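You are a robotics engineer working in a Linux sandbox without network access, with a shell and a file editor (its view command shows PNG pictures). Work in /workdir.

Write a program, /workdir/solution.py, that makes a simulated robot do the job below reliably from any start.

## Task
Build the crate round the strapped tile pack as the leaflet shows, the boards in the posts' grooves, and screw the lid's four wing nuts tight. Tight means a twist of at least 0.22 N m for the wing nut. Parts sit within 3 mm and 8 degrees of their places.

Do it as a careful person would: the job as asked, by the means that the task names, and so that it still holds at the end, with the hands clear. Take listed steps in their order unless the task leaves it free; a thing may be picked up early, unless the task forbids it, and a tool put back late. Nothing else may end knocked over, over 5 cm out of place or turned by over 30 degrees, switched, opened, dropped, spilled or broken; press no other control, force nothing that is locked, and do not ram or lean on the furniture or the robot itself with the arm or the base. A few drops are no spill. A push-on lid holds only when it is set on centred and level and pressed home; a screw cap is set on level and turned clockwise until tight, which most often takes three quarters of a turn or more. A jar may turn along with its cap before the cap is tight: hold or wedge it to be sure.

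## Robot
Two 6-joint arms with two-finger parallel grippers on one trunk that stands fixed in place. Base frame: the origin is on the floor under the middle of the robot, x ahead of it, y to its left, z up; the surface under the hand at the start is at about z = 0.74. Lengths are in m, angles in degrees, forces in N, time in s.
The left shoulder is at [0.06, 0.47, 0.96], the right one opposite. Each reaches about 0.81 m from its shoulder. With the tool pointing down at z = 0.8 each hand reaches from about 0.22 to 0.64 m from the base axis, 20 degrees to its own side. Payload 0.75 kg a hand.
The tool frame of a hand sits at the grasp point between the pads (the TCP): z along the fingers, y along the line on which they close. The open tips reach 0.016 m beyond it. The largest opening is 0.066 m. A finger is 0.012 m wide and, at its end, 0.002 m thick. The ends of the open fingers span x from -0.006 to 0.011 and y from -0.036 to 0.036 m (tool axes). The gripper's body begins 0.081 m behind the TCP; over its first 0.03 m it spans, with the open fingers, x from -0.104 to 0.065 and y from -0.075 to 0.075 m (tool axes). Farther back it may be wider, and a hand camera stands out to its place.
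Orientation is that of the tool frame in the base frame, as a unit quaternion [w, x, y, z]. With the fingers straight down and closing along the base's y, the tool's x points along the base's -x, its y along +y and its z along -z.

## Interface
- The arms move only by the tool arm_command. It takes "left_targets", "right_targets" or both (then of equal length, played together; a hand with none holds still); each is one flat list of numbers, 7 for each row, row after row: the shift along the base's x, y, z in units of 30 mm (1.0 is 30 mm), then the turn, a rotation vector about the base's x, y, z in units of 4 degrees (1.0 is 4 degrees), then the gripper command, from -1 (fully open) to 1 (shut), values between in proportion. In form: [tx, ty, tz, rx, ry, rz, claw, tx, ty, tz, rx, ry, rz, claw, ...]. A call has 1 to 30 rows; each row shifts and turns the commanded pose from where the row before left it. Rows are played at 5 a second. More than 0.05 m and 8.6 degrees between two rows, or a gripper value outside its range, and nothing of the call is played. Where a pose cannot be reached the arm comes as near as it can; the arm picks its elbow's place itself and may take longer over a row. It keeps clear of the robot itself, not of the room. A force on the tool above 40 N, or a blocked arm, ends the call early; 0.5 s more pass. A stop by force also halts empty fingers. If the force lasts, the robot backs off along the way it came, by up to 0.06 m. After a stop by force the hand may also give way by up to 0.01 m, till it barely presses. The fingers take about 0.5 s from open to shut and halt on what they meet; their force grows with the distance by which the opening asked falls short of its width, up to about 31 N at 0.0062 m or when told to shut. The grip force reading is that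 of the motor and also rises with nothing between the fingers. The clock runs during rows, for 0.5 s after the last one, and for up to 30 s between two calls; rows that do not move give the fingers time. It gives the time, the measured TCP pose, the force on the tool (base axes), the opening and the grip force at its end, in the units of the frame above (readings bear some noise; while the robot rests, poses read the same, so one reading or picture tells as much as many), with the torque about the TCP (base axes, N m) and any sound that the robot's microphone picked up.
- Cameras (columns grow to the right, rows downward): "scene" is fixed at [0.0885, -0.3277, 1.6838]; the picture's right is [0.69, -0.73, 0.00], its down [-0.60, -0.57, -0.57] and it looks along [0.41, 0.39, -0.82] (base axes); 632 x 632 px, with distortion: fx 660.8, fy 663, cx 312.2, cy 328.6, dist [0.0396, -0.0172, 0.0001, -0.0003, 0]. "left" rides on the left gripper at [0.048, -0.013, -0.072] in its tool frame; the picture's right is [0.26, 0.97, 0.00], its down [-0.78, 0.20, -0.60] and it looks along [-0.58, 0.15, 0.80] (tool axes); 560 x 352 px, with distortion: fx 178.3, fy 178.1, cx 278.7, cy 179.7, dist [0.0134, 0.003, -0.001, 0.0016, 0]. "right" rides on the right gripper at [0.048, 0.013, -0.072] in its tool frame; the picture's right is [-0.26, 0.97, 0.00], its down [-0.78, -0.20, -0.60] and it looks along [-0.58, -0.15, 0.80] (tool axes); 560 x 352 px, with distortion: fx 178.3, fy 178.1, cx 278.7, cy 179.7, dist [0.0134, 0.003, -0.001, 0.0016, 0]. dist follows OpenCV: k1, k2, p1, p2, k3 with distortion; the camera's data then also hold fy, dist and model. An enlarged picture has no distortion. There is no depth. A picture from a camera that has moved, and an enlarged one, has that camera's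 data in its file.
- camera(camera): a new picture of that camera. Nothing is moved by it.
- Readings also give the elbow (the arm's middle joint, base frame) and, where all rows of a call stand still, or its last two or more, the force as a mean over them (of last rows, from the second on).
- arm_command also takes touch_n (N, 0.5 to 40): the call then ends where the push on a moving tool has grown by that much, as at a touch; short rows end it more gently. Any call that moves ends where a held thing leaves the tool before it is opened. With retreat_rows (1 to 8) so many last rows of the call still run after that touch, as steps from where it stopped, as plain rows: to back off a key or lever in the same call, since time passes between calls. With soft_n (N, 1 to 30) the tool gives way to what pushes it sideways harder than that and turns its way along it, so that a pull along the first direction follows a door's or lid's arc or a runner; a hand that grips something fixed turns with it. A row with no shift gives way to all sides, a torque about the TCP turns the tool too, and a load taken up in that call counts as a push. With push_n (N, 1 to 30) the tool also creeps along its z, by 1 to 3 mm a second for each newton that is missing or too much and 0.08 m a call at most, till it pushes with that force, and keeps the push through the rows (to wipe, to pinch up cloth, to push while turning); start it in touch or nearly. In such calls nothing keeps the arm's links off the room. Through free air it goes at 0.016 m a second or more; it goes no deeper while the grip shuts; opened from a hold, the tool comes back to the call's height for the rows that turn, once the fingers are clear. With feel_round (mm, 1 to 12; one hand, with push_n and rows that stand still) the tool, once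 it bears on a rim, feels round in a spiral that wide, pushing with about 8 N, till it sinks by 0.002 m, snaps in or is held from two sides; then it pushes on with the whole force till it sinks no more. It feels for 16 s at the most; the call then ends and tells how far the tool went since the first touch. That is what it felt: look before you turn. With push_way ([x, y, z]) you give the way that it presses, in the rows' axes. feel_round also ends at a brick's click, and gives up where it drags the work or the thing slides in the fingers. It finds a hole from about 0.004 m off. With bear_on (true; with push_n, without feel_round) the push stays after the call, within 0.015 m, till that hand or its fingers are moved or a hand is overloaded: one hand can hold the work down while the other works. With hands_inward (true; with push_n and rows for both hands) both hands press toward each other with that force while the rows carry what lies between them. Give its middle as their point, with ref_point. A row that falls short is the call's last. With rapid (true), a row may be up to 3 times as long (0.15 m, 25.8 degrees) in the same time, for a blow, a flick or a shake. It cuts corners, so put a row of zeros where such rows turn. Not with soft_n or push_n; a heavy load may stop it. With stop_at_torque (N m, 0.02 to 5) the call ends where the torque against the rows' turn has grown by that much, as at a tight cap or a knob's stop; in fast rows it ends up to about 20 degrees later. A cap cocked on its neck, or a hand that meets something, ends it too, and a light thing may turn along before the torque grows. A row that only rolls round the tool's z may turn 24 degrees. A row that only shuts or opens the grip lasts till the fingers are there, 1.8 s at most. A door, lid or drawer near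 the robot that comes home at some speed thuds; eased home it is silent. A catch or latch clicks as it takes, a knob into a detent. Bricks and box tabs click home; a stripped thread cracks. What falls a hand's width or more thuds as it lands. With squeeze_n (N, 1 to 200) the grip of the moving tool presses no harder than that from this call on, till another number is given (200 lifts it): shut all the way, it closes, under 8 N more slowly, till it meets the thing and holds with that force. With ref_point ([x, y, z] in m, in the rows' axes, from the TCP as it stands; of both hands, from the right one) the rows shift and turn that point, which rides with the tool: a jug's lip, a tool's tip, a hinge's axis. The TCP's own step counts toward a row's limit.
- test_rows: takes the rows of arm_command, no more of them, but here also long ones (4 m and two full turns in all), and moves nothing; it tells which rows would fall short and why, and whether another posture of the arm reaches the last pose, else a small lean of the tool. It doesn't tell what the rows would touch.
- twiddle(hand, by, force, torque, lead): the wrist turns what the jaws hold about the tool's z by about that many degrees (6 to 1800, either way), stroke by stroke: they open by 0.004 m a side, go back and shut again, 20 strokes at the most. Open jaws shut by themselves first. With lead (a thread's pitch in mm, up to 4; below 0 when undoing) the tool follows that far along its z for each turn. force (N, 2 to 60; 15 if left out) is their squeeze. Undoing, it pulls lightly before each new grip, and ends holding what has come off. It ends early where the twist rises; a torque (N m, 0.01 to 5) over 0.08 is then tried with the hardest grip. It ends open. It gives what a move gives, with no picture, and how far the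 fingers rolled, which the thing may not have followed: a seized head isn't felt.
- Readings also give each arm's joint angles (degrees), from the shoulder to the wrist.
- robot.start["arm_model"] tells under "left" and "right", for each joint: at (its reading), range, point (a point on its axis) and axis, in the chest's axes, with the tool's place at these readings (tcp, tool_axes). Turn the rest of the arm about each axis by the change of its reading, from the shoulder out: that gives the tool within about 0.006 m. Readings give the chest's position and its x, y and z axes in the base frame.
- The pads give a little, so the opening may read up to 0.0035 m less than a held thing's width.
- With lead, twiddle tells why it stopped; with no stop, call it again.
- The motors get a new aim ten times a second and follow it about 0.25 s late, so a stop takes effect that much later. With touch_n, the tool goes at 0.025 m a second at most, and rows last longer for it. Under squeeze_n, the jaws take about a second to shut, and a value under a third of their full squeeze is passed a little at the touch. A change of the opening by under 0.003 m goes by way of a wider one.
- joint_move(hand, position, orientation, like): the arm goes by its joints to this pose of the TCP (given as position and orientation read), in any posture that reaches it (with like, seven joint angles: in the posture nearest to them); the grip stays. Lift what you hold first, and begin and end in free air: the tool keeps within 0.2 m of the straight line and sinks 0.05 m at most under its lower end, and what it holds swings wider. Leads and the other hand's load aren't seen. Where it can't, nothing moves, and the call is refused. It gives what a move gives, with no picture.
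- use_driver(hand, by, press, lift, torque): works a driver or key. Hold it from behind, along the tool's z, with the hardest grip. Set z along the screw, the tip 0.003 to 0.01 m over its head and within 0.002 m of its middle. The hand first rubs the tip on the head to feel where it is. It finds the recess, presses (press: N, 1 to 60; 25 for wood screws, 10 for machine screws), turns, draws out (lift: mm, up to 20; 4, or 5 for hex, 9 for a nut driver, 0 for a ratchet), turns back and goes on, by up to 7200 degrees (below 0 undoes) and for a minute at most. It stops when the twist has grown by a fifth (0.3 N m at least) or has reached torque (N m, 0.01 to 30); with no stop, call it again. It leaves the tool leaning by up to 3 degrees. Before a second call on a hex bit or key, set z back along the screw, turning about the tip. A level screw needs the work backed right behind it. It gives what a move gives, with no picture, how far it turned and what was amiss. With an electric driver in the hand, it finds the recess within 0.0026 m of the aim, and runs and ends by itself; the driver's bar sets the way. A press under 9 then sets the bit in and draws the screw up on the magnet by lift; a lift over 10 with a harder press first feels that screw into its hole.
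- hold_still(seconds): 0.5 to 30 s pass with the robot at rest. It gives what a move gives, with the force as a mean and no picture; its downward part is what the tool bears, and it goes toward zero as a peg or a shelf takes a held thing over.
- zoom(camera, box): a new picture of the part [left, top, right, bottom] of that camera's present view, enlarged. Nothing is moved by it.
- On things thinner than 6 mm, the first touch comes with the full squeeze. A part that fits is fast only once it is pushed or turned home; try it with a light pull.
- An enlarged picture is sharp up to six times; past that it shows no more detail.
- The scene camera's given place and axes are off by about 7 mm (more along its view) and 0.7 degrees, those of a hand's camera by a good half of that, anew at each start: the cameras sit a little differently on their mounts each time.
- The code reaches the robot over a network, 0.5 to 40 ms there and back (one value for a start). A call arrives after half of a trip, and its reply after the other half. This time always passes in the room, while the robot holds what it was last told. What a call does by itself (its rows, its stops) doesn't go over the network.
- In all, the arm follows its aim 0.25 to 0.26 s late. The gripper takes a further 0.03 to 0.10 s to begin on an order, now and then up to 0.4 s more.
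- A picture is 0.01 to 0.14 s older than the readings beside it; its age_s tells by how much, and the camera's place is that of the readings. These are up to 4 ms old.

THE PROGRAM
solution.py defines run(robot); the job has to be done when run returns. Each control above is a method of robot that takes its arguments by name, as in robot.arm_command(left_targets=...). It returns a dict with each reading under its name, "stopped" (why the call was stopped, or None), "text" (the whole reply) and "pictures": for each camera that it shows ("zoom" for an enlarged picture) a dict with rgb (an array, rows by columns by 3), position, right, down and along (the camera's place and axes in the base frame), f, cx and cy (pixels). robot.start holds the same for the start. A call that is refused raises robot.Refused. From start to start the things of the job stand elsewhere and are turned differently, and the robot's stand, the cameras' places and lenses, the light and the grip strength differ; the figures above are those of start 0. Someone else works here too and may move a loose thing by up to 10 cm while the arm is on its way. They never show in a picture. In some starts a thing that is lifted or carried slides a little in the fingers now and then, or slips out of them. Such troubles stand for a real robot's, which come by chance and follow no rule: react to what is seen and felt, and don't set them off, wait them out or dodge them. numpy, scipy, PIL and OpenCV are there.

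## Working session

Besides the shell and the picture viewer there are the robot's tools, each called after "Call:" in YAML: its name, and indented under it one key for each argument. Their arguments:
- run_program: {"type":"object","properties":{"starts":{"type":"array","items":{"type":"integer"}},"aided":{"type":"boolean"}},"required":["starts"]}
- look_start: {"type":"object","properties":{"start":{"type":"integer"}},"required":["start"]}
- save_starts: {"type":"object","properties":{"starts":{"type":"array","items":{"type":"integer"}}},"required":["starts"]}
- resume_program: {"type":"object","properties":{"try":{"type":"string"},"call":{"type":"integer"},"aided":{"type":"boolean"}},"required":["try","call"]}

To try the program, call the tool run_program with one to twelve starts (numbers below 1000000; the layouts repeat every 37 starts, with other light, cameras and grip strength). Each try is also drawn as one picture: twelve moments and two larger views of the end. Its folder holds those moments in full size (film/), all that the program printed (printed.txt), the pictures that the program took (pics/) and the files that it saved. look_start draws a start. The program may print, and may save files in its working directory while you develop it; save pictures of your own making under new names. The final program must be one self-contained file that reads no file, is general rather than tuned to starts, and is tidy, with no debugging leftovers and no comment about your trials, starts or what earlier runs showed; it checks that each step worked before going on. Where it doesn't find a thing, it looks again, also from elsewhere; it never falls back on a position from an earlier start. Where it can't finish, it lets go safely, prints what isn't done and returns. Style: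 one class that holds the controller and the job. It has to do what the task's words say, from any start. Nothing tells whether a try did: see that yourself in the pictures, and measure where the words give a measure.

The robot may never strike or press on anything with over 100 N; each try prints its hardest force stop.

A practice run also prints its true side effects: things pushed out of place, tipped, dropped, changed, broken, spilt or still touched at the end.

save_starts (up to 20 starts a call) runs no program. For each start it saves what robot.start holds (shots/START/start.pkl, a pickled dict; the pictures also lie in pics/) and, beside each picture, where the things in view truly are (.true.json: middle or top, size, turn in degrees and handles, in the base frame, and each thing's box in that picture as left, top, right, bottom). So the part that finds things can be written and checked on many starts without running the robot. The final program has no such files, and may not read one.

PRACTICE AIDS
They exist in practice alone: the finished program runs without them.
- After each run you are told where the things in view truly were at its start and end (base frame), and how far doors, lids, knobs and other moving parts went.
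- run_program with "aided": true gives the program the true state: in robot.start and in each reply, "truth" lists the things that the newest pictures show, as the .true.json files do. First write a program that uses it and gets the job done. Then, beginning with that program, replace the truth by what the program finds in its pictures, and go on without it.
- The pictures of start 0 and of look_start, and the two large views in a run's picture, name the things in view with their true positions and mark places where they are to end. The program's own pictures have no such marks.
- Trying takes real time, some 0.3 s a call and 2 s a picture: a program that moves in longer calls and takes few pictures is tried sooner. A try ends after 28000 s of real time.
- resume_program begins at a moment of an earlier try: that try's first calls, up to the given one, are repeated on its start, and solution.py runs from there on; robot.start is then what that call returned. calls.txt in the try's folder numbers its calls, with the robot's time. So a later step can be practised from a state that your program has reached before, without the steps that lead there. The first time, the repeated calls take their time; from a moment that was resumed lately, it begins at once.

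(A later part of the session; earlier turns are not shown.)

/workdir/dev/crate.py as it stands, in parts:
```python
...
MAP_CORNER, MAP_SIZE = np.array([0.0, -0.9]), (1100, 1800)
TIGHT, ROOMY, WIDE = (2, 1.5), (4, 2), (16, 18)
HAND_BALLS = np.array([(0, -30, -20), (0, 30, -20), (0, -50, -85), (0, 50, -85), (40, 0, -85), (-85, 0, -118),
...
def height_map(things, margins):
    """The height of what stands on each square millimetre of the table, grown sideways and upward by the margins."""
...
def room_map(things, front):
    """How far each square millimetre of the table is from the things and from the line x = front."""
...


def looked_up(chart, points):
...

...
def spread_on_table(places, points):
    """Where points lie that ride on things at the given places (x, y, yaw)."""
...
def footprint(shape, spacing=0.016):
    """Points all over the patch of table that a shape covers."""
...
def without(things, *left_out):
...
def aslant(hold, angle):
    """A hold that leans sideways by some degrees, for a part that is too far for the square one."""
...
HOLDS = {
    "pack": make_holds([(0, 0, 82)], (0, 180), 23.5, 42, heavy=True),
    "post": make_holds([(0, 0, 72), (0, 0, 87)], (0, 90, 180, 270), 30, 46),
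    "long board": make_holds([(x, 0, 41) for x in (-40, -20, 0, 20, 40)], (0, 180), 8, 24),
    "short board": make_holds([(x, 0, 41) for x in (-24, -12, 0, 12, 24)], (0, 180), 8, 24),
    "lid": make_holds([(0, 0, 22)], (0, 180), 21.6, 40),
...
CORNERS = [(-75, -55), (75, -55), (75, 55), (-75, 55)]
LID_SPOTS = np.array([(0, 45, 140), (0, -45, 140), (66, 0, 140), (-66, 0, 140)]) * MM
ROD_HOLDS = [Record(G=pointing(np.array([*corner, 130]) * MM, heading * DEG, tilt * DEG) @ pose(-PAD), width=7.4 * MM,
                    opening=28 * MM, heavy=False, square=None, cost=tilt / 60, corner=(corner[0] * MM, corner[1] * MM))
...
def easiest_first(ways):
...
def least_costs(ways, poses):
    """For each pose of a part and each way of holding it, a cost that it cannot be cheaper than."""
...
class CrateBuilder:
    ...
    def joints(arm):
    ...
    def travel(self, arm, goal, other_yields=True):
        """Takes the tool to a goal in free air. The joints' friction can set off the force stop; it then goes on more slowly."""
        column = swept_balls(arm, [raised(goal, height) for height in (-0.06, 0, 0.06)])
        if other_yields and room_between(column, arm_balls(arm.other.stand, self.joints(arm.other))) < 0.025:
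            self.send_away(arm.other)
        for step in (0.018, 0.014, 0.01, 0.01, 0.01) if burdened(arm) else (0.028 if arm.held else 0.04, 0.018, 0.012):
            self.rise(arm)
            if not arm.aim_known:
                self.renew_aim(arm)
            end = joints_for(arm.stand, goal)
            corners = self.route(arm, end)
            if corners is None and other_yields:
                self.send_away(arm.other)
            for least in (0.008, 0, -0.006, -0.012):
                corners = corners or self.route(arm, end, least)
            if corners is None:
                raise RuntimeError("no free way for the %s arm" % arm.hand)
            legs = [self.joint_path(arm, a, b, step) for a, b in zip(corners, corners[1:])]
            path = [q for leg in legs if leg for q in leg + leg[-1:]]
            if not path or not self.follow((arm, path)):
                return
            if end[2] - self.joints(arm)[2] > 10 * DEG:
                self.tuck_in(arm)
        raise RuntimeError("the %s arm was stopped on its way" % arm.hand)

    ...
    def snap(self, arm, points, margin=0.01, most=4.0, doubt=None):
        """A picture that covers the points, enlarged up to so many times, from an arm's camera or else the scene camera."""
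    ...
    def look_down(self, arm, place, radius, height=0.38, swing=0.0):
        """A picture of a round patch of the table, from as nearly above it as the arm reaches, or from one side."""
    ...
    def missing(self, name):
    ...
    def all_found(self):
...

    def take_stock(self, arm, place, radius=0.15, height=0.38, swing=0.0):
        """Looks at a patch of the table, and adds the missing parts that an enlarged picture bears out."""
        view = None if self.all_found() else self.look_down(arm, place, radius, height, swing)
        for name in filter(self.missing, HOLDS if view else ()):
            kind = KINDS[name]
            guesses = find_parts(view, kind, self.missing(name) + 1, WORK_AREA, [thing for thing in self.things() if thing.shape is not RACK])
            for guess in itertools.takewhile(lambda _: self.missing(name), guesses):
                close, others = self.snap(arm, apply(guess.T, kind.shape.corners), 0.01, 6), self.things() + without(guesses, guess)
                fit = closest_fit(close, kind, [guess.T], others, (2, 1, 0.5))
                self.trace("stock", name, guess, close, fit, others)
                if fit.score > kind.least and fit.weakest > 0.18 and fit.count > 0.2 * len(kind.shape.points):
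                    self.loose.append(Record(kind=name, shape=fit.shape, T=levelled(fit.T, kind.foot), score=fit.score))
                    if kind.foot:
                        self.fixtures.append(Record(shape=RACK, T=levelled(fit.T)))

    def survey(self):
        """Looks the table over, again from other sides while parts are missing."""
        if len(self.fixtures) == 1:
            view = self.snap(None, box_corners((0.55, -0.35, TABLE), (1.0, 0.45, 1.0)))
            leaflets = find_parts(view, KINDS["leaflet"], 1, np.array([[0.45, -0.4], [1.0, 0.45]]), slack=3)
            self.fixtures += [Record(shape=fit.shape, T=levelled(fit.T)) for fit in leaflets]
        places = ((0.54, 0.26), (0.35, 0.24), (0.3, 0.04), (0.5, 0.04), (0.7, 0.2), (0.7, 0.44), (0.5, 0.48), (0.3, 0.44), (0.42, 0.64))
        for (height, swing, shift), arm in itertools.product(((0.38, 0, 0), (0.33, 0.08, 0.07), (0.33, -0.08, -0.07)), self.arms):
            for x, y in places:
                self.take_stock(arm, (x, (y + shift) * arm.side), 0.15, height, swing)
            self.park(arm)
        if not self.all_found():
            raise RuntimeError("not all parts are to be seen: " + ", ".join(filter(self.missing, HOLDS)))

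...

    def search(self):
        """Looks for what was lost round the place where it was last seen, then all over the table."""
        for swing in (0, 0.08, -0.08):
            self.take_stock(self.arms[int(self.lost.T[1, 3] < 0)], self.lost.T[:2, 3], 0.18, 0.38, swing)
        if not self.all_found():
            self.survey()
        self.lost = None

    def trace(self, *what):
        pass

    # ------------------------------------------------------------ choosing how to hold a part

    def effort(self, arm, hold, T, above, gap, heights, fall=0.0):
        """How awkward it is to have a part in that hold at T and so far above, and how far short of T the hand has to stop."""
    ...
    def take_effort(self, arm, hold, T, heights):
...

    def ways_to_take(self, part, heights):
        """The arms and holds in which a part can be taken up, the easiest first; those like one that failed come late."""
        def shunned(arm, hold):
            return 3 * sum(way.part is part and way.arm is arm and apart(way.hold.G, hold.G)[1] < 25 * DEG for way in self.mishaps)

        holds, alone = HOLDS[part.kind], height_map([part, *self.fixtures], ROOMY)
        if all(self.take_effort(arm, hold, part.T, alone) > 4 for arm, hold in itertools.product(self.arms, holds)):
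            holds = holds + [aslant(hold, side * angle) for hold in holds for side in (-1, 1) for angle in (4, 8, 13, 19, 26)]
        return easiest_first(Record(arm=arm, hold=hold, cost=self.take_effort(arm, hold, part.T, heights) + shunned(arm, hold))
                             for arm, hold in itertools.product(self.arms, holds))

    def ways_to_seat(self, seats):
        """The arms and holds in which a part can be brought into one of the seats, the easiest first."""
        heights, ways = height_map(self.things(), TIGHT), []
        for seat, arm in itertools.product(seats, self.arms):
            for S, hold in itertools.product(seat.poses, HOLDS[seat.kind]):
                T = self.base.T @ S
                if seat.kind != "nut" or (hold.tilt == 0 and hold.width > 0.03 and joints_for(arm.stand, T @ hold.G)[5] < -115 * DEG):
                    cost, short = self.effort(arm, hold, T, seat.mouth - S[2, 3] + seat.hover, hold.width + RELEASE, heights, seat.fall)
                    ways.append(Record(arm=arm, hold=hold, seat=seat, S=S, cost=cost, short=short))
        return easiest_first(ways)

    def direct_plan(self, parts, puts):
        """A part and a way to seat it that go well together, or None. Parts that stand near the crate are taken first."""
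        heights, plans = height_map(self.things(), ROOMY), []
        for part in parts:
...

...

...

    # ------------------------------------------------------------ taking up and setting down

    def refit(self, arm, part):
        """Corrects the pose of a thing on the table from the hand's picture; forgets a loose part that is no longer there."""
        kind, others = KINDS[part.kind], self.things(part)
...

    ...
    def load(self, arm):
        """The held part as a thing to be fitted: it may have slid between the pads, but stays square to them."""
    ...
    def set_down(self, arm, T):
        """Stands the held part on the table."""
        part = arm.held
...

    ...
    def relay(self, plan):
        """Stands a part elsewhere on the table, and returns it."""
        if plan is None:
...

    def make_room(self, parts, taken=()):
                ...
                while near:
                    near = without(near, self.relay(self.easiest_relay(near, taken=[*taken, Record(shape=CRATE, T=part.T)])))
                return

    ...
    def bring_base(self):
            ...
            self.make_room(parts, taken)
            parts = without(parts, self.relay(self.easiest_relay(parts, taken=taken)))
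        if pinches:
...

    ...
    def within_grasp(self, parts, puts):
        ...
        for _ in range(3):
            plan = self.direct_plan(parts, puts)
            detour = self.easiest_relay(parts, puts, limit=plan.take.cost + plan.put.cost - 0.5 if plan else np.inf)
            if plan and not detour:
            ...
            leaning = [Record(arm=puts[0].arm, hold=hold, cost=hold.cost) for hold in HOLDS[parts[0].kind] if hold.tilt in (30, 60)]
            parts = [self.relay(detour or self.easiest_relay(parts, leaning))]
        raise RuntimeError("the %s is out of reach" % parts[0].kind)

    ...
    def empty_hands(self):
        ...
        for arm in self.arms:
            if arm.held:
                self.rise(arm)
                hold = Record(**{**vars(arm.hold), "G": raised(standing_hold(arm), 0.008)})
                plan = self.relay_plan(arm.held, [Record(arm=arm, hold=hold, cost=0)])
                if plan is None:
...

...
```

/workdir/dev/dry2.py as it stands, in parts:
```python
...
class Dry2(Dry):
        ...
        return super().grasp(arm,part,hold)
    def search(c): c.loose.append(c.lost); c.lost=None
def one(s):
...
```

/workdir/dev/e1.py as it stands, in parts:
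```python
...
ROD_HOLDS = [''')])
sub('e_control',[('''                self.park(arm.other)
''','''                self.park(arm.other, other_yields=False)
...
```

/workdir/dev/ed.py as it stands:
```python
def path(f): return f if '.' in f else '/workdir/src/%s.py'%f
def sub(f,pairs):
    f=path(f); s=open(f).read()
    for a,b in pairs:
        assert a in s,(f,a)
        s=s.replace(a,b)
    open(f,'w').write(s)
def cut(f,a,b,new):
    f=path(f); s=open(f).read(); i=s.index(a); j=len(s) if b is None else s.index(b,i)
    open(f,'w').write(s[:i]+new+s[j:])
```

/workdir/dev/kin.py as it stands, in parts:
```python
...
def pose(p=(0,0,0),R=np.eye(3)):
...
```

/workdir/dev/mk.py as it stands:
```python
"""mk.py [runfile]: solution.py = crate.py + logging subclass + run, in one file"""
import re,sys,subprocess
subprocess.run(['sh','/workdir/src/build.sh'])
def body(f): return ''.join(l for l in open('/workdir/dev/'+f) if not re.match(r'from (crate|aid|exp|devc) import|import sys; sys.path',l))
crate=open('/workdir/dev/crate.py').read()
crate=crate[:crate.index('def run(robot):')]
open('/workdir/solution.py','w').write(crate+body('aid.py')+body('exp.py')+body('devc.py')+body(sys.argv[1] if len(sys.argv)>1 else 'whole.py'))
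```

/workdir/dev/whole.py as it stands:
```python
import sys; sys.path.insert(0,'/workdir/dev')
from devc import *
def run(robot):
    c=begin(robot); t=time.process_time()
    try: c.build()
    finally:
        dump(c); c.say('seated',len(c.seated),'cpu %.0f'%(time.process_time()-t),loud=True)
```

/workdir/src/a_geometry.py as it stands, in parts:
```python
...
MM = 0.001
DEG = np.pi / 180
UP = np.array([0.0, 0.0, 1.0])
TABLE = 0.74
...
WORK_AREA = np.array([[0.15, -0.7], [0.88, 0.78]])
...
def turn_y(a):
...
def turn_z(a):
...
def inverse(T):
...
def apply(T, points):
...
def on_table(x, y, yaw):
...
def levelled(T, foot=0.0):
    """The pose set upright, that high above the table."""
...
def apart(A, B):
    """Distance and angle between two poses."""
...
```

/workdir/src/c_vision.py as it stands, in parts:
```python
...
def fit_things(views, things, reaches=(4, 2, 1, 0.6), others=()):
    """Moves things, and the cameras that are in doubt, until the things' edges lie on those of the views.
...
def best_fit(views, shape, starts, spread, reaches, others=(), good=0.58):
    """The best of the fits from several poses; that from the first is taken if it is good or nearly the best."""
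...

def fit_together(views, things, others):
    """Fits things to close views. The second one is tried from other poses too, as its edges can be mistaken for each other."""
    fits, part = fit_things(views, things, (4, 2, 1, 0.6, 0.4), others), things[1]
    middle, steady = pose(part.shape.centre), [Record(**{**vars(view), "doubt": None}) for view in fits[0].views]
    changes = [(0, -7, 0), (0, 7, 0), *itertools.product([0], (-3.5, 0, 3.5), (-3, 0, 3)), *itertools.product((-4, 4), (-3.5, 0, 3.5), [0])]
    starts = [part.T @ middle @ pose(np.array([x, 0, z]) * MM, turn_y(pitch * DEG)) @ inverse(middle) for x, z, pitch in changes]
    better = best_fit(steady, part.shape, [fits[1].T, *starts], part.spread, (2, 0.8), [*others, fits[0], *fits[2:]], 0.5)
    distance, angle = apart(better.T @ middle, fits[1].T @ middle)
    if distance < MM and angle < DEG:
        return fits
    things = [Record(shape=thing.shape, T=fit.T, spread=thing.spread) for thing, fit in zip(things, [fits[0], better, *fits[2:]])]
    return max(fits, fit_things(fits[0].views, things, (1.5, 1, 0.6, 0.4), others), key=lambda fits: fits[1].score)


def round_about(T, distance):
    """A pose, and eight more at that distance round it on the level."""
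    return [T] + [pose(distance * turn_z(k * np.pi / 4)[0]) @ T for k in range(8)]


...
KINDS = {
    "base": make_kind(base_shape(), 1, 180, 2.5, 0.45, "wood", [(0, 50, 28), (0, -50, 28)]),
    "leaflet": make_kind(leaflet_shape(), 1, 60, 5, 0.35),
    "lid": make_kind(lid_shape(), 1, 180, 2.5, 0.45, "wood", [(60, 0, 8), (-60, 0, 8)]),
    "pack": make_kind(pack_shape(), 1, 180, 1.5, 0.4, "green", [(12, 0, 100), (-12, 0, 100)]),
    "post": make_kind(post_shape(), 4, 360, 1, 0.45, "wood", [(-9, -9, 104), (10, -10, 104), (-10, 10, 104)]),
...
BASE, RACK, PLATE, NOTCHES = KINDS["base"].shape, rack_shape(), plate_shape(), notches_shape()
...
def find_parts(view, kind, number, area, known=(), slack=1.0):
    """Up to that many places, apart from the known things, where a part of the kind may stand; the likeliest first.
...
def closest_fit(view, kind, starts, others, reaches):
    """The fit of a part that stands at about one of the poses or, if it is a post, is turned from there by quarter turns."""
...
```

View /workdir/dev/a.png

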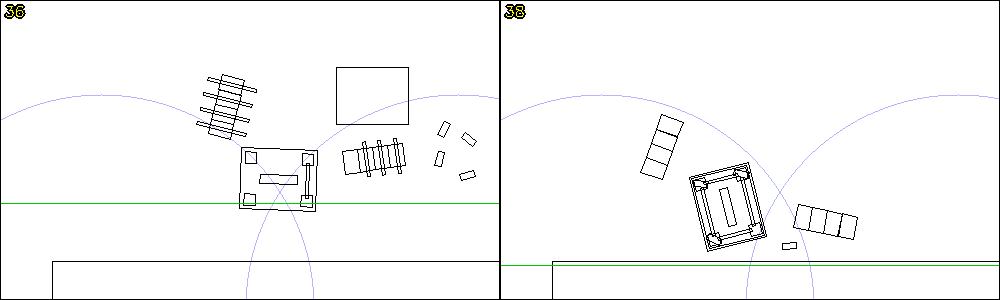

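```bash
cd /workdir/dev; python3 - <<'E'
from ed import *
cut('c_vision','def fit_together','def round_about','''def fit_together(views, things, others):
    """Fits things to close views. The second one is tried from other poses too, as its edges can be mistaken for each other."""
    fits, part = fit_things(views, things, (4, 2, 1, 0.6, 0.4), others), things[1]
    first, middle = fits[1], pose(part.shape.centre)
    steady = [Record(**{**vars(view), "doubt": None}) for view in first.views]
    changes = [(-7, 0), (7, 0), *itertools.product((-3.5, 0, 3.5), (-3, 0, 3))]
    starts = [part.T @ middle @ pose(UP * z * MM, turn_y(pitch * DEG)) @ inverse(middle) for z, pitch in changes]
    better = best_fit(steady, part.shape, [first.T, *starts], part.spread, (2, 0.8), [*others, fits[0], *fits[2:]], 0.5)
    starts = [better.T @ pose([x * MM, 0, 0]) for x in (0, -3.5, 3.5, -7, 7, -10.5, 10.5, -14, 14) if abs(x * MM) < part.shape.high[0] / 3]
    better = best_fit(steady, part.shape, starts, part.spread, (2, 0.8), [*others, fits[0], *fits[2:]], 0.5 if better.weakest > 0.2 else 1)
    distance, angle = apart(better.T @ middle, first.T @ middle)
    if distance < MM and angle < DEG:
        return fits
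    things = [Record(shape=thing.shape, T=fit.T, spread=thing.spread) for thing, fit in zip(things, [fits[0], better, *fits[2:]])]
    return max(fits, fit_things(first.views, things, (1.5, 1, 0.6, 0.4), others), key=lambda fits: fits[1].score)


''')
sub('e_control',[('''            if end[2] - self.joints(arm)[2] > 10 * DEG:
''','''            if arm.held:
                self.load(arm)
            if end[2] - self.joints(arm)[2] > 10 * DEG:
''')])
sub('d_room',[("TIGHT, ROOMY, WIDE = (2, 1.5), (4, 2), (16, 18)","TIGHT, ROOMY, AMPLE, WIDE = (2, 1.5), (4, 2), (8, 3), (16, 18)"),
('''LID_SPOTS = np.array([(0, 45, 140), (0, -45, 140), (66, 0, 140), (-66, 0, 140)]) * MM
''','''LID_SPOTS = [pose(np.array([x, y, 140]) * MM, turn_z(yaw * DEG)) for x, y in ((0, 45), (0, -45), (66, 0), (-66, 0)) for yaw in range(0, 360, 30)]
PACK_SPOTS = [pose(UP * 128 * MM, turn_z(yaw * DEG)) for yaw in (0, 180)]
''')])
cut('g_handle','    def ways_to_take','    def ways_to_seat','''    def ways_to_take(self, part, heights, cramped=False):
        """The arms and holds in which a part can be taken up, the easiest first; those like one that failed come late."""
        def shunned(arm, hold):
            return 3 * sum(way.part is part and way.arm is arm and apart(way.hold.G, hold.G)[1] < 25 * DEG for way in self.mishaps)

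        holds, alone = HOLDS[part.kind], height_map([part, *self.fixtures], ROOMY)
        if cramped or all(self.take_effort(arm, hold, part.T, alone) > 4 for arm, hold in itertools.product(self.arms, holds)):
            holds = holds + [aslant(hold, side * angle) for hold in holds for side in (-1, 1) for angle in (4, 8, 13, 19, 26)]
        return easiest_first(Record(arm=arm, hold=hold, cost=self.take_effort(arm, hold, part.T, heights) + shunned(arm, hold))
                             for arm, hold in itertools.product(self.arms, holds))

    def takeable(self, parts):
        """Those of the parts that can be taken up, each with its ways; with less room to spare only if there are none else."""
        for margins, cramped in ((ROOMY, False), (TIGHT, False), (TIGHT, True)):
            heights = height_map(self.things(), margins)
            options = [(part, ways) for part in parts for ways in [self.ways_to_take(part, heights, cramped)] if ways]
            if options:
                break
        return sorted(options, key=lambda option: option[1][0].cost)

''')
cut('g_handle','    def direct_plan','    # ------------------------------------------------------------ taking up','''    def direct_plan(self, options, puts):
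        """A takeable part and a way to seat it that go well together, or None. Parts near the crate are taken first."""
        plans = []
        for part, takes in options:
            distance = min(np.linalg.norm((part.T - self.base.T)[:2, 3]), 0.25)
            plans += [Record(part=part, take=take, put=put, cost=take.cost + put.cost + 10 * distance)
                      for take in takes for put in puts if take.arm is put.arm and (take.hold.square or take.hold) is put.hold]
        return next(iter(easiest_first(plans)), None)

    def free_spots(self, part, things):
        """Poses in which a part could stand, on the table or on top of the crate, and costs that prefer roomy and near ones."""
        places = np.array(list(itertools.product(np.arange(self.front, 0.64, 0.025), np.arange(-0.45, 0.5, 0.025), np.arange(12) * 30 * DEG)))
        rooms = looked_up(room_map(things, self.front), spread_on_table(places, footprint(part.shape))).min(1)
        spots = [(on_table(*place), 0.04 / room + 2 * np.linalg.norm(place[:2] - self.base.T[:2, 3]))
                 for place, room in zip(places, rooms) if room > 0.012]
        if any(other.kind == "lid" for other in self.seated):
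            spots += [(self.base.T @ S, 2.0) for S in LID_SPOTS]
        elif "board" in part.kind and self.seated:
            spots += [(self.base.T @ S, 6.0) for S in PACK_SPOTS]
        return map(np.array, zip(*spots))

    def relay_plan(self, part, takes, puts=(), taken=(), limit=np.inf, margins=AMPLE):
        """One of the ways to take a part, and a free spot from which one of the puts can be made; or None."""
        things = [*self.things(part), *taken]
        heights, best, (spots, costs) = height_map(things, margins), Record(cost=limit), self.free_spots(part, things)
        puts = easiest_first({(put.arm.hand, id(put.hold)): put for put in puts[::-1]}.values())[:16]
        sides = [(ways, least_costs(ways, spots)) for ways in (puts, takes) if ways]
        bounds = costs + sum(least.min(1) for _, least in sides)
        for k in itertools.takewhile(lambda k: bounds[k] < best.cost, np.argsort(bounds)):
            cost = bounds[k]
            for ways, least in sides:
                rest, cost, take = cost - least[k].min(), np.inf, None
                for i in itertools.takewhile(lambda i: rest + least[k, i] < min(cost, best.cost), np.argsort(least[k])):
                    way = ways[i]
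                    total = rest + way.cost + self.take_effort(way.arm, way.hold.square or way.hold, spots[k], heights)
                    cost, take = (total, way) if total < cost else (cost, take)
            if cost < best.cost:
                best = Record(cost=cost, part=part, take=take, T=spots[k])
        return best if best.cost < limit else None

    def easiest_relay(self, options, puts=(), taken=(), limit=np.inf):
        """A plan to stand one of the takeable parts elsewhere, or None."""
        plans = (self.relay_plan(part, takes, puts, taken, limit, margins)
                 for margins in (AMPLE, ROOMY)[:1 + (limit == np.inf)] for part, takes in options)
        return next(filter(None, plans), None)

''')
sub('g_handle',[("self.easiest_relay(near, taken=","self.easiest_relay(self.takeable(near), taken="),
('"""Stands the held part on the table."""','"""Stands the held part at the pose T."""'),('"""Stands a part elsewhere on the table, and returns it."""','"""Stands a part elsewhere, and returns it."""'),
('"""Corrects the pose of a thing on the table from','"""Corrects the pose of a standing thing from')])
sub('h_job',[("self.easiest_relay(parts, taken=taken)","self.easiest_relay(self.takeable(parts), taken=taken)"),
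('''            plan = self.direct_plan(parts, puts)
            detour = self.easiest_relay(parts, puts,''','''            options = self.takeable(parts)
            plan = self.direct_plan(options, puts)
            detour = self.easiest_relay(options, puts,'''),("self.easiest_relay(parts, leaning)","self.easiest_relay(options, leaning)")])
cut('f_look','    def take_stock','    def survey','''    def take_stock(self, arm, place, radius=0.15, height=0.38, swing=0.0, level=None):
        """Looks at a patch of the table, and adds the missing parts that an enlarged picture bears out.

        They are looked for on the table and in the racks, or else on that level above the table.
        """
        view = None if self.all_found() else self.look_down(arm, place, radius, height, swing)
        for name in filter(self.missing, HOLDS if view else ()):
            kind = KINDS[name] if level is None else Record(**{**vars(KINDS[name]), "foot": level})
            known = [thing for thing in self.things() if thing.shape is not RACK and (kind.foot < 0.1 or thing.T[2, 3] > TABLE + 0.136)]
            guesses = find_parts(view, kind, self.missing(name) + 1, WORK_AREA, known)
            for guess in itertools.takewhile(lambda _: self.missing(name), guesses):
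                close, others = self.snap(arm, apply(guess.T, kind.shape.corners), 0.01, 6), self.things() + without(guesses, guess)
                fit = closest_fit(close, KINDS[name], [guess.T], others, (2, 1, 0.5))
                self.trace("stock", name, guess, close, fit, others)
                if fit.score > kind.least and fit.weakest > 0.18 and fit.count > 0.2 * len(kind.shape.points):
                    self.loose.append(Record(kind=name, shape=fit.shape, T=levelled(fit.T, kind.foot), score=fit.score))
                    if kind.foot and level is None:
                        self.fixtures.append(Record(shape=RACK, T=levelled(fit.T)))

''')
cut('f_look','    def search','    def trace','''    def search(self):
        """Looks for what was lost round the place where it was last seen, on each level that it may stand on, then all over."""
        place, levels = self.lost.T[:2, 3], [None]
        if "board" in self.lost.kind:
            levels.insert(int(self.lost.T[2, 3] > TABLE + 4 * MM), 0.0)
        if np.linalg.norm(place - self.base.T[:2, 3]) < 0.13 and self.seated:
            levels.append((LID_SPOTS if self.lost.kind == "nut" else PACK_SPOTS)[0][2, 3])
        for swing, level in itertools.product((0, 0.08, -0.08), levels):
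            self.take_stock(self.arms[int(place[1] < 0)], place, 0.18, 0.38, swing, level)
        if not self.all_found():
            self.survey()
        self.lost = None

''')
E
python3 mk.py whole.py; OMP_NUM_THREADS=1 V=1 python3 dry2.py 36 38 73 1 | cut -c1-400
```

```text
36(36) n18 minq 42 room 21 11s relays 7 r:poL0 paL30 poL0 poL10 poL30 r:poL40 poR-20 shR0 r:shR20^ shL20 loL0 loL-30 shR0 r:shR20^ shL20 loL10(as) loL30(as) liR20 nuR0 nuR0 r:nuR10^ nuL0 r:nuR10^ MOVED:nut r:nuR10^ nuL0
38(1) n13 minq 44 room 19 9s relays 3 the next part into reach ['fill_seat', 'within_grasp', 'relay']] TROUBLE[there is no way to bring the next part into reach ['fill_seat', 'within_grasp', 'relay']] TROUBLE[there is no way to bring the next part into reach ['fill_seat', 'within_grasp', 'relay']]
73(36) n18 minq 33 room 12 12s relays 12 r:poL0 r:poL0 r:loL0 paL30 MOVED:pack paL-40 poL0 poL0 poL0 poL0 r:shR0 shL0 r:shR0 shL0 loL0 loL-20(t40) r:shR0 shL0 r:shR0 shL0 loL0(as) loL10(as) r:liR20 liL20 r:nuR0 nuL0 r:nuR0 nuL0 r:nuR0 nuL0 r:nuR10 nuL0
1(1) n18 minq 38 room 10 11s relays 8 paL0 poL0 poL0 poL0 poL10 MOVED:post poL-10 shL10 r:shR0 shL0 loL0 loL0 r:shR0 shL0 r:shR0 shL0 loL0 loL0 liR50(q38) r:nuR0 nuL0 r:nuR0 nuL0 r:nuR0 nuL0 r:nuR0 r:nuL0 nuL0
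Not done: the lid, the wing nuts, because there is no way to bring the next part into reach.
```

```bash
cd /workdir; ls; ls src dev; wc -l src/*.py; ls runs | tail -15
```

```text
dev
pics
runs
shots
solution.py
src
src_047
src_048
start0
dev:
__pycache__
a.png
ad.pkl
aid.py
b.png
c.png
crate.py
d1.py
d2.py
data.py
devc.py
dry.py
dry0.txt
dry1.txt
dry100.txt
dry2.py
dry2_a.txt
dry_map.py
e1.py
ed.py
exp.py
fits.pkl
geo.pkl
hs
k1.py
k2.py
kin.py
lay.py
lay0.png
lay1.png
lin.pkl
m.py
mk.py
mont.py
mont0.png
mont18.png
mont27.png
mont9.png
plot.py
resume.txt
rp.py
short.py
src_v1
src_v2
t1.py
t2.py
t3.py
t4.py
t5.py
t_33.py
t_45.py
t_5.py
t_a.py
t_ad.py
t_e.py
t_f.py
t_fc.py
t_h0.py
t_h1.py
t_mv.py
t_plans.py
t_post.py
t_reach.py
t_rod.py
t_room.py
t_st.py
t_stats.py
t_sv.py
t_w.py
v1.py
v2.py
v3.py
v4.py
v5.py
v6.py
v7.py
verify.py
vis.py
whole.py

src:
a_geometry.py
b_shapes.py
build.sh
c_vision.py
d_room.py
e_control.py
f_look.py
g_handle.py
h_job.py
   176 src/a_geometry.py
   167 src/b_shapes.py
   349 src/c_vision.py
   205 src/d_room.py
   279 src/e_control.py
   210 src/f_look.py
   398 src/g_handle.py
   280 src/h_job.py
  2064 total
048_start45
048_start70
048_start71
049_start106
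049_start75
049_start76
049_start77
049_start78
049_start79
049_start80
049_start82
049_start84
049_start89
049_start91
049_start99
```

```bash
cd /workdir/src; cat a_geometry.py d_room.py
```

```text
"""Builds the tile crate with two soft arms, guided by the hand cameras."""
import contextlib
import functools
import itertools
from types import SimpleNamespace as Record

import cv2
import numpy as np
from scipy.sparse import coo_matrix, csgraph

MM = 0.001
DEG = np.pi / 180
UP = np.array([0.0, 0.0, 1.0])
TABLE = 0.74
HANDS = ("left", "right")
WORK_AREA = np.array([[0.15, -0.7], [0.88, 0.78]])

SHOULDER = {"left": np.array([0.06, 0.47, 0.96]), "right": np.array([0.06, -0.47, 0.96])}
JOINT_SIGNS = {"left": np.array([-1, 1, 1, -1, 1, -1]), "right": np.ones(6)}
UPPER_ARM, FOREARM, HAND_LENGTH, ARM_BEND = 0.30585, 0.3, 0.1997, np.arctan2(0.05955, 0.3)
JOINT_LOW = np.array([-150, -95, 28, -120, 15, -166]) * DEG
JOINT_HIGH = np.array([150, 66, 165, 120, 120, 166]) * DEG
BENT = 42 * DEG


# ---------------------------------------------------------------- poses and arm kinematics

def rotation(vector):
    return cv2.Rodrigues(np.asarray(vector, float))[0]


def rotation_vector(R):
    """Rotation vector of R, exact also for very small turns."""
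    v = np.array([R[2, 1] - R[1, 2], R[0, 2] - R[2, 0], R[1, 0] - R[0, 1]]) / 2
    return v if np.linalg.norm(v) < 1e-3 and np.trace(R) > 0 else cv2.Rodrigues(R)[0].ravel()


def turn_y(a):
    c, s = np.cos(a), np.sin(a)
    return np.array([[c, 0, s], [0, 1, 0], [-s, 0, c]])


def turn_z(a):
    c, s = np.cos(a), np.sin(a)
    return np.array([[c, -s, 0], [s, c, 0], [0, 0, 1]])


def pose(place=(0, 0, 0), R=None):
    T = np.eye(4)
    T[:3, 3] = place
    if R is not None:
        T[:3, :3] = R
    return T


def inverse(T):
    return pose(-T[:3, :3].T @ T[:3, 3], T[:3, :3].T)


def apply(T, points):
    return np.asarray(points) @ T[:3, :3].T + T[:3, 3]


def raised(T, height):
    return pose(UP * height) @ T


def on_table(x, y, yaw):
    return pose([x, y, TABLE], turn_z(yaw))


def yaw_of(T):
    return np.arctan2(T[1, 0], T[0, 0])


def levelled(T, foot=0.0):
    """The pose set upright, that high above the table."""
    return raised(on_table(*T[:2, 3], yaw_of(T)), foot)


def wrapped(angle, period=2 * np.pi):
    return (angle + period / 2) % period - period / 2


def unit(v):
    return v / np.linalg.norm(v)


def small_pose(x):
    return pose(x[:3], rotation(x[3:]))


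def pose_change(T):
    return np.r_[T[:3, 3], rotation_vector(T[:3, :3])]


def between(A, B, share):
    turn = rotation_vector(B[:3, :3] @ A[:3, :3].T)
    return pose(A[:3, 3] + (B[:3, 3] - A[:3, 3]) * share, rotation(turn * share) @ A[:3, :3])


def apart(A, B):
    """Distance and angle between two poses."""
    x = pose_change(inverse(A) @ B)
    return np.linalg.norm(x[:3]), np.linalg.norm(x[3:])


def pointing(place, heading, tilt):
    """Tool pose whose fingers point down, leaning by tilt toward the heading."""
    return pose(place, turn_z(heading) @ turn_y(np.pi - tilt))


def arm_chain(stand, q):
    """Tool pose, elbow, wrist and the six joint axes of the arm whose shoulder has the pose stand."""
    waist = stand[:3, :3] @ turn_z(q[0])
    elbow = stand[:3, 3] + (waist @ turn_y(q[1] + ARM_BEND))[:, 2] * UPPER_ARM
    forearm = waist @ turn_y(q[1] + q[2])
    wrist = elbow + forearm[:, 2] * FOREARM
    rolled = forearm @ turn_z(q[3])
    R = rolled @ turn_y(q[4]) @ turn_z(q[5])
    axes = np.array([waist[:, 2], waist[:, 1], waist[:, 1], forearm[:, 2], rolled[:, 1], R[:, 2]])
    return pose(wrist + R[:, 2] * HAND_LENGTH, R), elbow, wrist, axes


def tool_at(stand, q):
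    return arm_chain(stand, q)[0]


def joints_for(stand, T):
    """Elbow-up joint angles for the tool pose T; the arm is stretched toward a pose that is too far."""
    T = inverse(stand) @ T
    wrist = T[:3, 3] - HAND_LENGTH * T[:3, 2]
    d = min(max(np.linalg.norm(wrist), 0.02), UPPER_ARM + FOREARM - 1e-6)
    lean = np.arctan2(np.hypot(wrist[0], wrist[1]), wrist[2])
    waist = np.arctan2(wrist[1], wrist[0])
    shoulder = lean - np.arccos((UPPER_ARM ** 2 + d * d - FOREARM ** 2) / (2 * UPPER_ARM * d)) - ARM_BEND
    pitch = lean + np.arccos((FOREARM ** 2 + d * d - UPPER_ARM ** 2) / (2 * FOREARM * d))
    M = (turn_z(waist) @ turn_y(pitch)).T @ T[:3, :3]
    return np.array([waist, shoulder, pitch - shoulder, np.arctan2(M[1, 2], M[0, 2]),
                     np.arctan2(np.hypot(M[0, 2], M[1, 2]), M[2, 2]), np.arctan2(M[2, 1], -M[2, 0])])


def within_reach(q):
    return bool(((q > JOINT_LOW) & (q < JOINT_HIGH)).all())


def sag_and_play(q):
    """How far each joint hangs behind its aim by weight, and how far friction lets it stop to either side of that."""
    T, elbow, wrist, _ = arm_chain(pose(), q)
    at_elbow, at_wrist, at_tool = np.array([elbow, wrist, T[:3, 3]]) @ turn_z(q[0])[:, 0]
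    sag = [0, -2.5 * at_wrist - 0.6 * (at_tool - at_wrist), -1.3 * (at_wrist - at_elbow) - 0.5 * (at_tool - at_wrist), 0, 0, 0]
    return np.array(sag) * DEG, np.array([0.14, 0.6 + abs(at_wrist), 0.4, 0.14, 0.28, 0.13]) * DEG


def reading_pose(reply, hand):
    w, *v = reply[hand + "_orientation"]
    return pose(reply[hand + "_position"], rotation(unit(np.array(v)) * 2 * np.arctan2(np.linalg.norm(v), w)))


def reading_joints(reply, hand):
    """Joint angles that agree best with both the angles and the tool pose of a reply."""
    q = np.delete(reply[hand + "_joint angles"], 2) * DEG * JOINT_SIGNS[hand]
    (T, elbow, wrist, axes), read = arm_chain(pose(SHOULDER[hand]), q), reading_pose(reply, hand)
    levers = T[:3, 3] - np.array([SHOULDER[hand]] * 2 + [elbow] + [wrist] * 3)
    slopes = np.vstack([10 * np.cross(axes, levers).T, axes.T, np.eye(6)])
    errors = np.r_[10 * (read - T)[:3, 3], rotation_vector(read[:3, :3] @ T[:3, :3].T), np.zeros(6)]
    return q + np.linalg.lstsq(slopes, errors, rcond=None)[0]


def claw_for(gap):
    return float(np.clip(1 - 2 * gap / 0.066, -1, 1))


def picture_pose(picture):
    u, _, vt = np.linalg.svd(np.array([picture["right"], picture["down"], picture["along"]]).T)
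    return pose(picture["position"], u @ vt)


# ---------------------------------------------------------------- room to move, holds and seats

MAP_CORNER, MAP_SIZE = np.array([0.0, -0.9]), (1100, 1800)
TIGHT, ROOMY, AMPLE, WIDE = (2, 1.5), (4, 2), (8, 3), (16, 18)
HAND_BALLS = np.array([(0, -30, -20), (0, 30, -20), (0, -50, -85), (0, 50, -85), (40, 0, -85), (-85, 0, -118),
                       (-10, 0, -130), (-10, 0, -190)]) * MM
PAD = np.array([2, 0, 8]) * MM
RELEASE = 7 * MM
STROKE_END = 145 * DEG
TWIST = 0.32
SPANNER, WING_LAG = 21.5 * MM, 49 * DEG
QUICK_STROKES = 9
CAMERA_DOUBT = spread_of(2, 2, 0.4, 0.4)


def height_map(things, margins):
    """The height of what stands on each square millimetre of the table, grown sideways and upward by the margins."""
    heights, pieces = np.full(MAP_SIZE, TABLE, np.float32), []
    for thing in things:
        pieces += [(apply(thing.T, box_corners(box[:3], box[3:])), margins[0]) for box in thing.shape.solids]
        pieces += [(apply(thing.T, [(x, y, z1)] * 2), margins[0] + r / MM) for x, y, _, z1, r in thing.shape.rods]
    for corners, margin in sorted(pieces, key=lambda piece: piece[0][:, 2].max()):
        hull = cv2.convexHull(np.round((corners[:, :2] - MAP_CORNER) / MM).astype(np.int32)[:, ::-1].copy())
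        cv2.fillConvexPoly(heights, hull, float(corners[:, 2].max()))
        cv2.polylines(heights, [hull], True, float(corners[:, 2].max()), int(2 * margin))
    return heights + margins[1] * MM


def room_map(things, front):
    """How far each square millimetre of the table is from the things and from the line x = front."""
    free = height_map(things, (1, 0)) < TABLE + MM
    free[:int((front - MAP_CORNER[0]) / MM)] = False
    return cv2.distanceTransform(free.astype(np.uint8), cv2.DIST_L2, 5) * MM


def looked_up(chart, points):
    cells = np.clip(np.round((points[..., :2] - MAP_CORNER) / MM).astype(int), 0, np.array(MAP_SIZE) - 1)
    return chart[cells[..., 0], cells[..., 1]]


def rise_to_clear(heights, points):
    """How far the points have to rise to be above the map; less than zero where they are."""
    return float((looked_up(heights, points) - points[:, 2]).max())


def spread_on_table(places, points):
    """Where points lie that ride on things at the given places (x, y, yaw)."""
    x, y, yaw = np.moveaxis(places, -1, 0)[..., None]
    c, s = np.cos(yaw), np.sin(yaw)
    return np.stack([x + c * points[:, 0] - s * points[:, 1], y + s * points[:, 0] + c * points[:, 1]], axis=-1)


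def footprint(shape, spacing=0.016):
    """Points all over the patch of table that a shape covers."""
    return np.array(list(itertools.product(*(np.linspace(low, high, int((high - low) / spacing) + 2)
                                             for low, high in zip(shape.low[:2], shape.high[:2])))))


def cheapest_paths(tolls, start):
    """Costs from the start to all cells of a grid with a toll for each cell, and the cell before each on the way."""
    cells, links = np.arange(tolls.size).reshape(tolls.shape), []
    for step in list(itertools.product((-1, 0, 1), repeat=tolls.ndim))[:3 ** tolls.ndim // 2]:
        a, b = (cells[tuple(slice(max(way * d, 0), n + min(way * d, 0)) for d, n in zip(step, tolls.shape))].ravel() for way in (1, -1))
        costs = (tolls.flat[a] + tolls.flat[b]) / 2 * np.linalg.norm(step)
        links.append(np.array([costs, a, b])[:, costs < np.inf])
    costs, a, b = np.hstack(links)
    graph = coo_matrix((costs, (a.astype(int), b.astype(int))), (tolls.size,) * 2)
    return csgraph.dijkstra(graph, directed=False, indices=start, return_predecessors=True)


def without(things, *left_out):
    return [thing for thing in things if not any(thing is other for other in left_out)]


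def built_on(T, parts):
    """Seated parts as things, for a base that has the pose T."""
    return [Record(shape=part.shape, T=T @ part.seat, spread=spread_of(2, 1, 0.5, 2)) for part in parts]


def arm_points(stand, q, gap, load=None):
    """Points on the gripper, on the underside of the forearm, and on a load that is given in the tool's axes."""
    T, elbow, wrist, axes = arm_chain(stand, q)
    forearm = np.linspace(wrist, elbow, 12)[:, None] + np.outer([-0.03, 0, 0.03], axes[1]) - 0.04 * UP
    points = gripper_shape(round(gap / MM)).points
    return np.vstack([apply(T, points if load is None else np.vstack([points, load])), forearm.reshape(-1, 3)])


def arm_balls(stand, q):
    """Middles of balls, 4 cm in radius, that cover an arm from the elbow on."""
    T, elbow, wrist, _ = arm_chain(stand, q)
    return np.vstack([apply(T, HAND_BALLS), np.linspace(wrist, elbow, 6)])


def swept_balls(arm, goals):
    return np.vstack([arm_balls(arm.stand, joints_for(arm.stand, goal)) for goal in goals])


def room_between(balls, others):
    return np.linalg.norm(balls[:, None] - others, axis=2).min() - 0.08


def make_holds(places, headings, width, opening, heavy=False):
    """Ways to hold a part: the tool's pose in the part's axes, leaning about the line on which the fingers close."""
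    return [Record(G=pointing(np.array(place) * MM, heading * DEG, tilt * DEG) @ pose(-PAD), width=width * MM,
                   opening=opening * MM, tilt=tilt, heavy=heavy, square=None,
                   cost=abs(tilt) / 30 + (tilt / 45) ** 2 + (abs(place[0]) + place[2] - places[0][2]) / 25 + 0.3 * (tilt < 0))
            for place in places for heading in headings for tilt in range(-60, 61, 10)]


def aslant(hold, angle):
    """A hold that leans sideways by some degrees, for a part that is too far for the square one."""
    G = raised(hold.G @ pose(PAD, rotation([angle * DEG, 0, 0])) @ pose(-PAD), min(abs(angle) * 0.3, 4) * MM)
    return Record(G=G, width=hold.width, opening=hold.opening + abs(angle) * 0.35 * MM, tilt=hold.tilt, heavy=hold.heavy,
                  square=hold, cost=hold.cost + abs(angle) / 4)


HOLDS = {
    "pack": make_holds([(0, 0, 82)], (0, 180), 23.5, 42, heavy=True),
    "post": make_holds([(0, 0, 72), (0, 0, 87)], (0, 90, 180, 270), 30, 46),
    "long board": make_holds([(x, 0, 41) for x in (-40, -20, 0, 20, 40)], (0, 180), 8, 24),
    "short board": make_holds([(x, 0, 41) for x in (-24, -12, 0, 12, 24)], (0, 180), 8, 24),
    "lid": make_holds([(0, 0, 22)], (0, 180), 21.6, 40),
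    "nut": (make_holds([(0, -1, 13)], [90], 38, 52) + make_holds([(0, 1, 13)], [270], 38, 52)
            + make_holds([(-15.5, 0, 16.5), (15.5, 0, 16.5)], (0, 180), 4.2, 26)),
}
CORNERS = [(-75, -55), (75, -55), (75, 55), (-75, 55)]
LID_SPOTS = [pose(np.array([x, y, 140]) * MM, turn_z(yaw * DEG)) for x, y in ((0, 45), (0, -45), (66, 0), (-66, 0)) for yaw in range(0, 360, 30)]
PACK_SPOTS = [pose(UP * 128 * MM, turn_z(yaw * DEG)) for yaw in (0, 180)]
ROD_HOLDS = [Record(G=pointing(np.array([*corner, 130]) * MM, heading * DEG, tilt * DEG) @ pose(-PAD), width=7.4 * MM,
                    opening=28 * MM, heavy=False, square=None, cost=tilt / 60, corner=(corner[0] * MM, corner[1] * MM))
             for corner in CORNERS for heading in range(0, 360, 20) for tilt in range(0, 61, 15)]


FEET = {name: np.array(points) * MM for name, points in {
    "pack": [(-49, 0, 0), (49, 0, 0)], "post": [(0, 0, 0)], "long board": [(-64, 0, 0), (64, 0, 0)],
    "short board": [(-44, 0, 0), (44, 0, 0)], "lid": [(-75, -55, 0), (75, -55, 0), (75, 55, 0), (-75, 55, 0)], "nut": [(0, 0, 0)]}.items()}


def easiest_first(ways):
    return sorted((way for way in ways if way.cost < np.inf), key=lambda way: way.cost)


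def stretch_cost(elbow):
    """How awkward an arm is whose elbow is bent no more than that."""
    return np.maximum(0.0, 55 - elbow / DEG) / 15 + (np.maximum(0.0, 44 - elbow / DEG) / 4) ** 2


def least_costs(ways, poses):
    """For each pose of a part and each way of holding it, a cost that it cannot be cheaper than."""
    costs = []
    for way in ways:
        wrist = (way.hold.square or way.hold).G @ [0, 0, -HAND_LENGTH, 1]
        spans = np.linalg.norm((poses @ wrist)[:, :3] + 0.045 * UP - way.arm.stand[:3, 3], axis=1)
        elbows = ARM_BEND + np.arccos(np.clip((spans ** 2 - UPPER_ARM ** 2 - FOREARM ** 2) / (2 * UPPER_ARM * FOREARM), -1, 1))
        costs.append(way.cost + (way.hold.square or way.hold).cost + np.where(elbows > JOINT_LOW[2], stretch_cost(elbows), np.inf))
    return np.array(costs).T


def clearing(part, hold):
    """How far above a hold the tool has its fingertips well clear of the part's top."""
    return apply(part.T, part.shape.corners)[:, 2].max() - apply(part.T @ hold.G, PAD)[2] + 0.017


def gripping(arm, hold):
    return arm.gap > 1.2 * MM and abs(arm.gap - hold.width + MM) < 3.5 * MM


def burdened(arm):
    return arm.held is not None and arm.hold.heavy


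def standing_hold(arm):
    """The tool's pose in the axes of its part, raised where the fingertips would reach below the part's foot."""
    G = inverse(arm.grip)
    return raised(G, max(0, 3 * MM - apply(G, gripper_shape(round(arm.gap / MM)).points)[:, 2].min()))


def centred(grip, hold):
    """A part's pose in the tool's axes, once the closing fingers have squared it up between them."""
    normal = grip[:3, :3] @ hold.G[:3, 1]
    squared = pose(PAD) @ pose(R=rotation(np.cross(normal, [0, 1, 0]))) @ pose(-PAD) @ grip
    return pose([0, -apply(squared, hold.G[:3, 3])[1], 0]) @ squared


def make_seat(kind, place, yaws, mouth, play, hover=18, fall=0, bite=2.5):
    """A part's place in the crate, in mm.

    mouth is the height at which the part begins to be guided, bite how far below that it surely is, play how far off it
    may come to the mouth, and fall how far it may slide down by itself.
    """
    return Record(kind=kind, poses=[pose(np.array(place) * MM, turn_z(yaw * DEG)) for yaw in yaws],
                  mouth=mouth * MM, play=play * MM, hover=hover * MM, fall=fall * MM, bite=bite * MM)


STEPS = [
    ("the tile pack", [make_seat("pack", (0, 0, 28), (0, 180), 44, 1.3)]),
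    ("the posts", [make_seat("post", (*corner, 28), [90 * k], 151, 0.9) for k, corner in enumerate(CORNERS)]),
    *((name, [make_seat("short board", (x, 0, z), (90, 270), 132, 1.0, 30, 55) for x in (-75, 75)]
       + [make_seat("long board", (0, y, z), (0, 180), 132, 1.0, 30, 55) for y in (-55, 55)])
      for name, z in (("the lower boards", 28), ("the upper boards", 80))),
    ("the lid", [make_seat("lid", (0, 0, 132), (0, 180), 151, 1.0)]),
    ("the wing nuts", [make_seat("nut", (*corner, 140), range(0, 360, 15), 151, 0.8, bite=1.3) for corner in CORNERS]),
]
```

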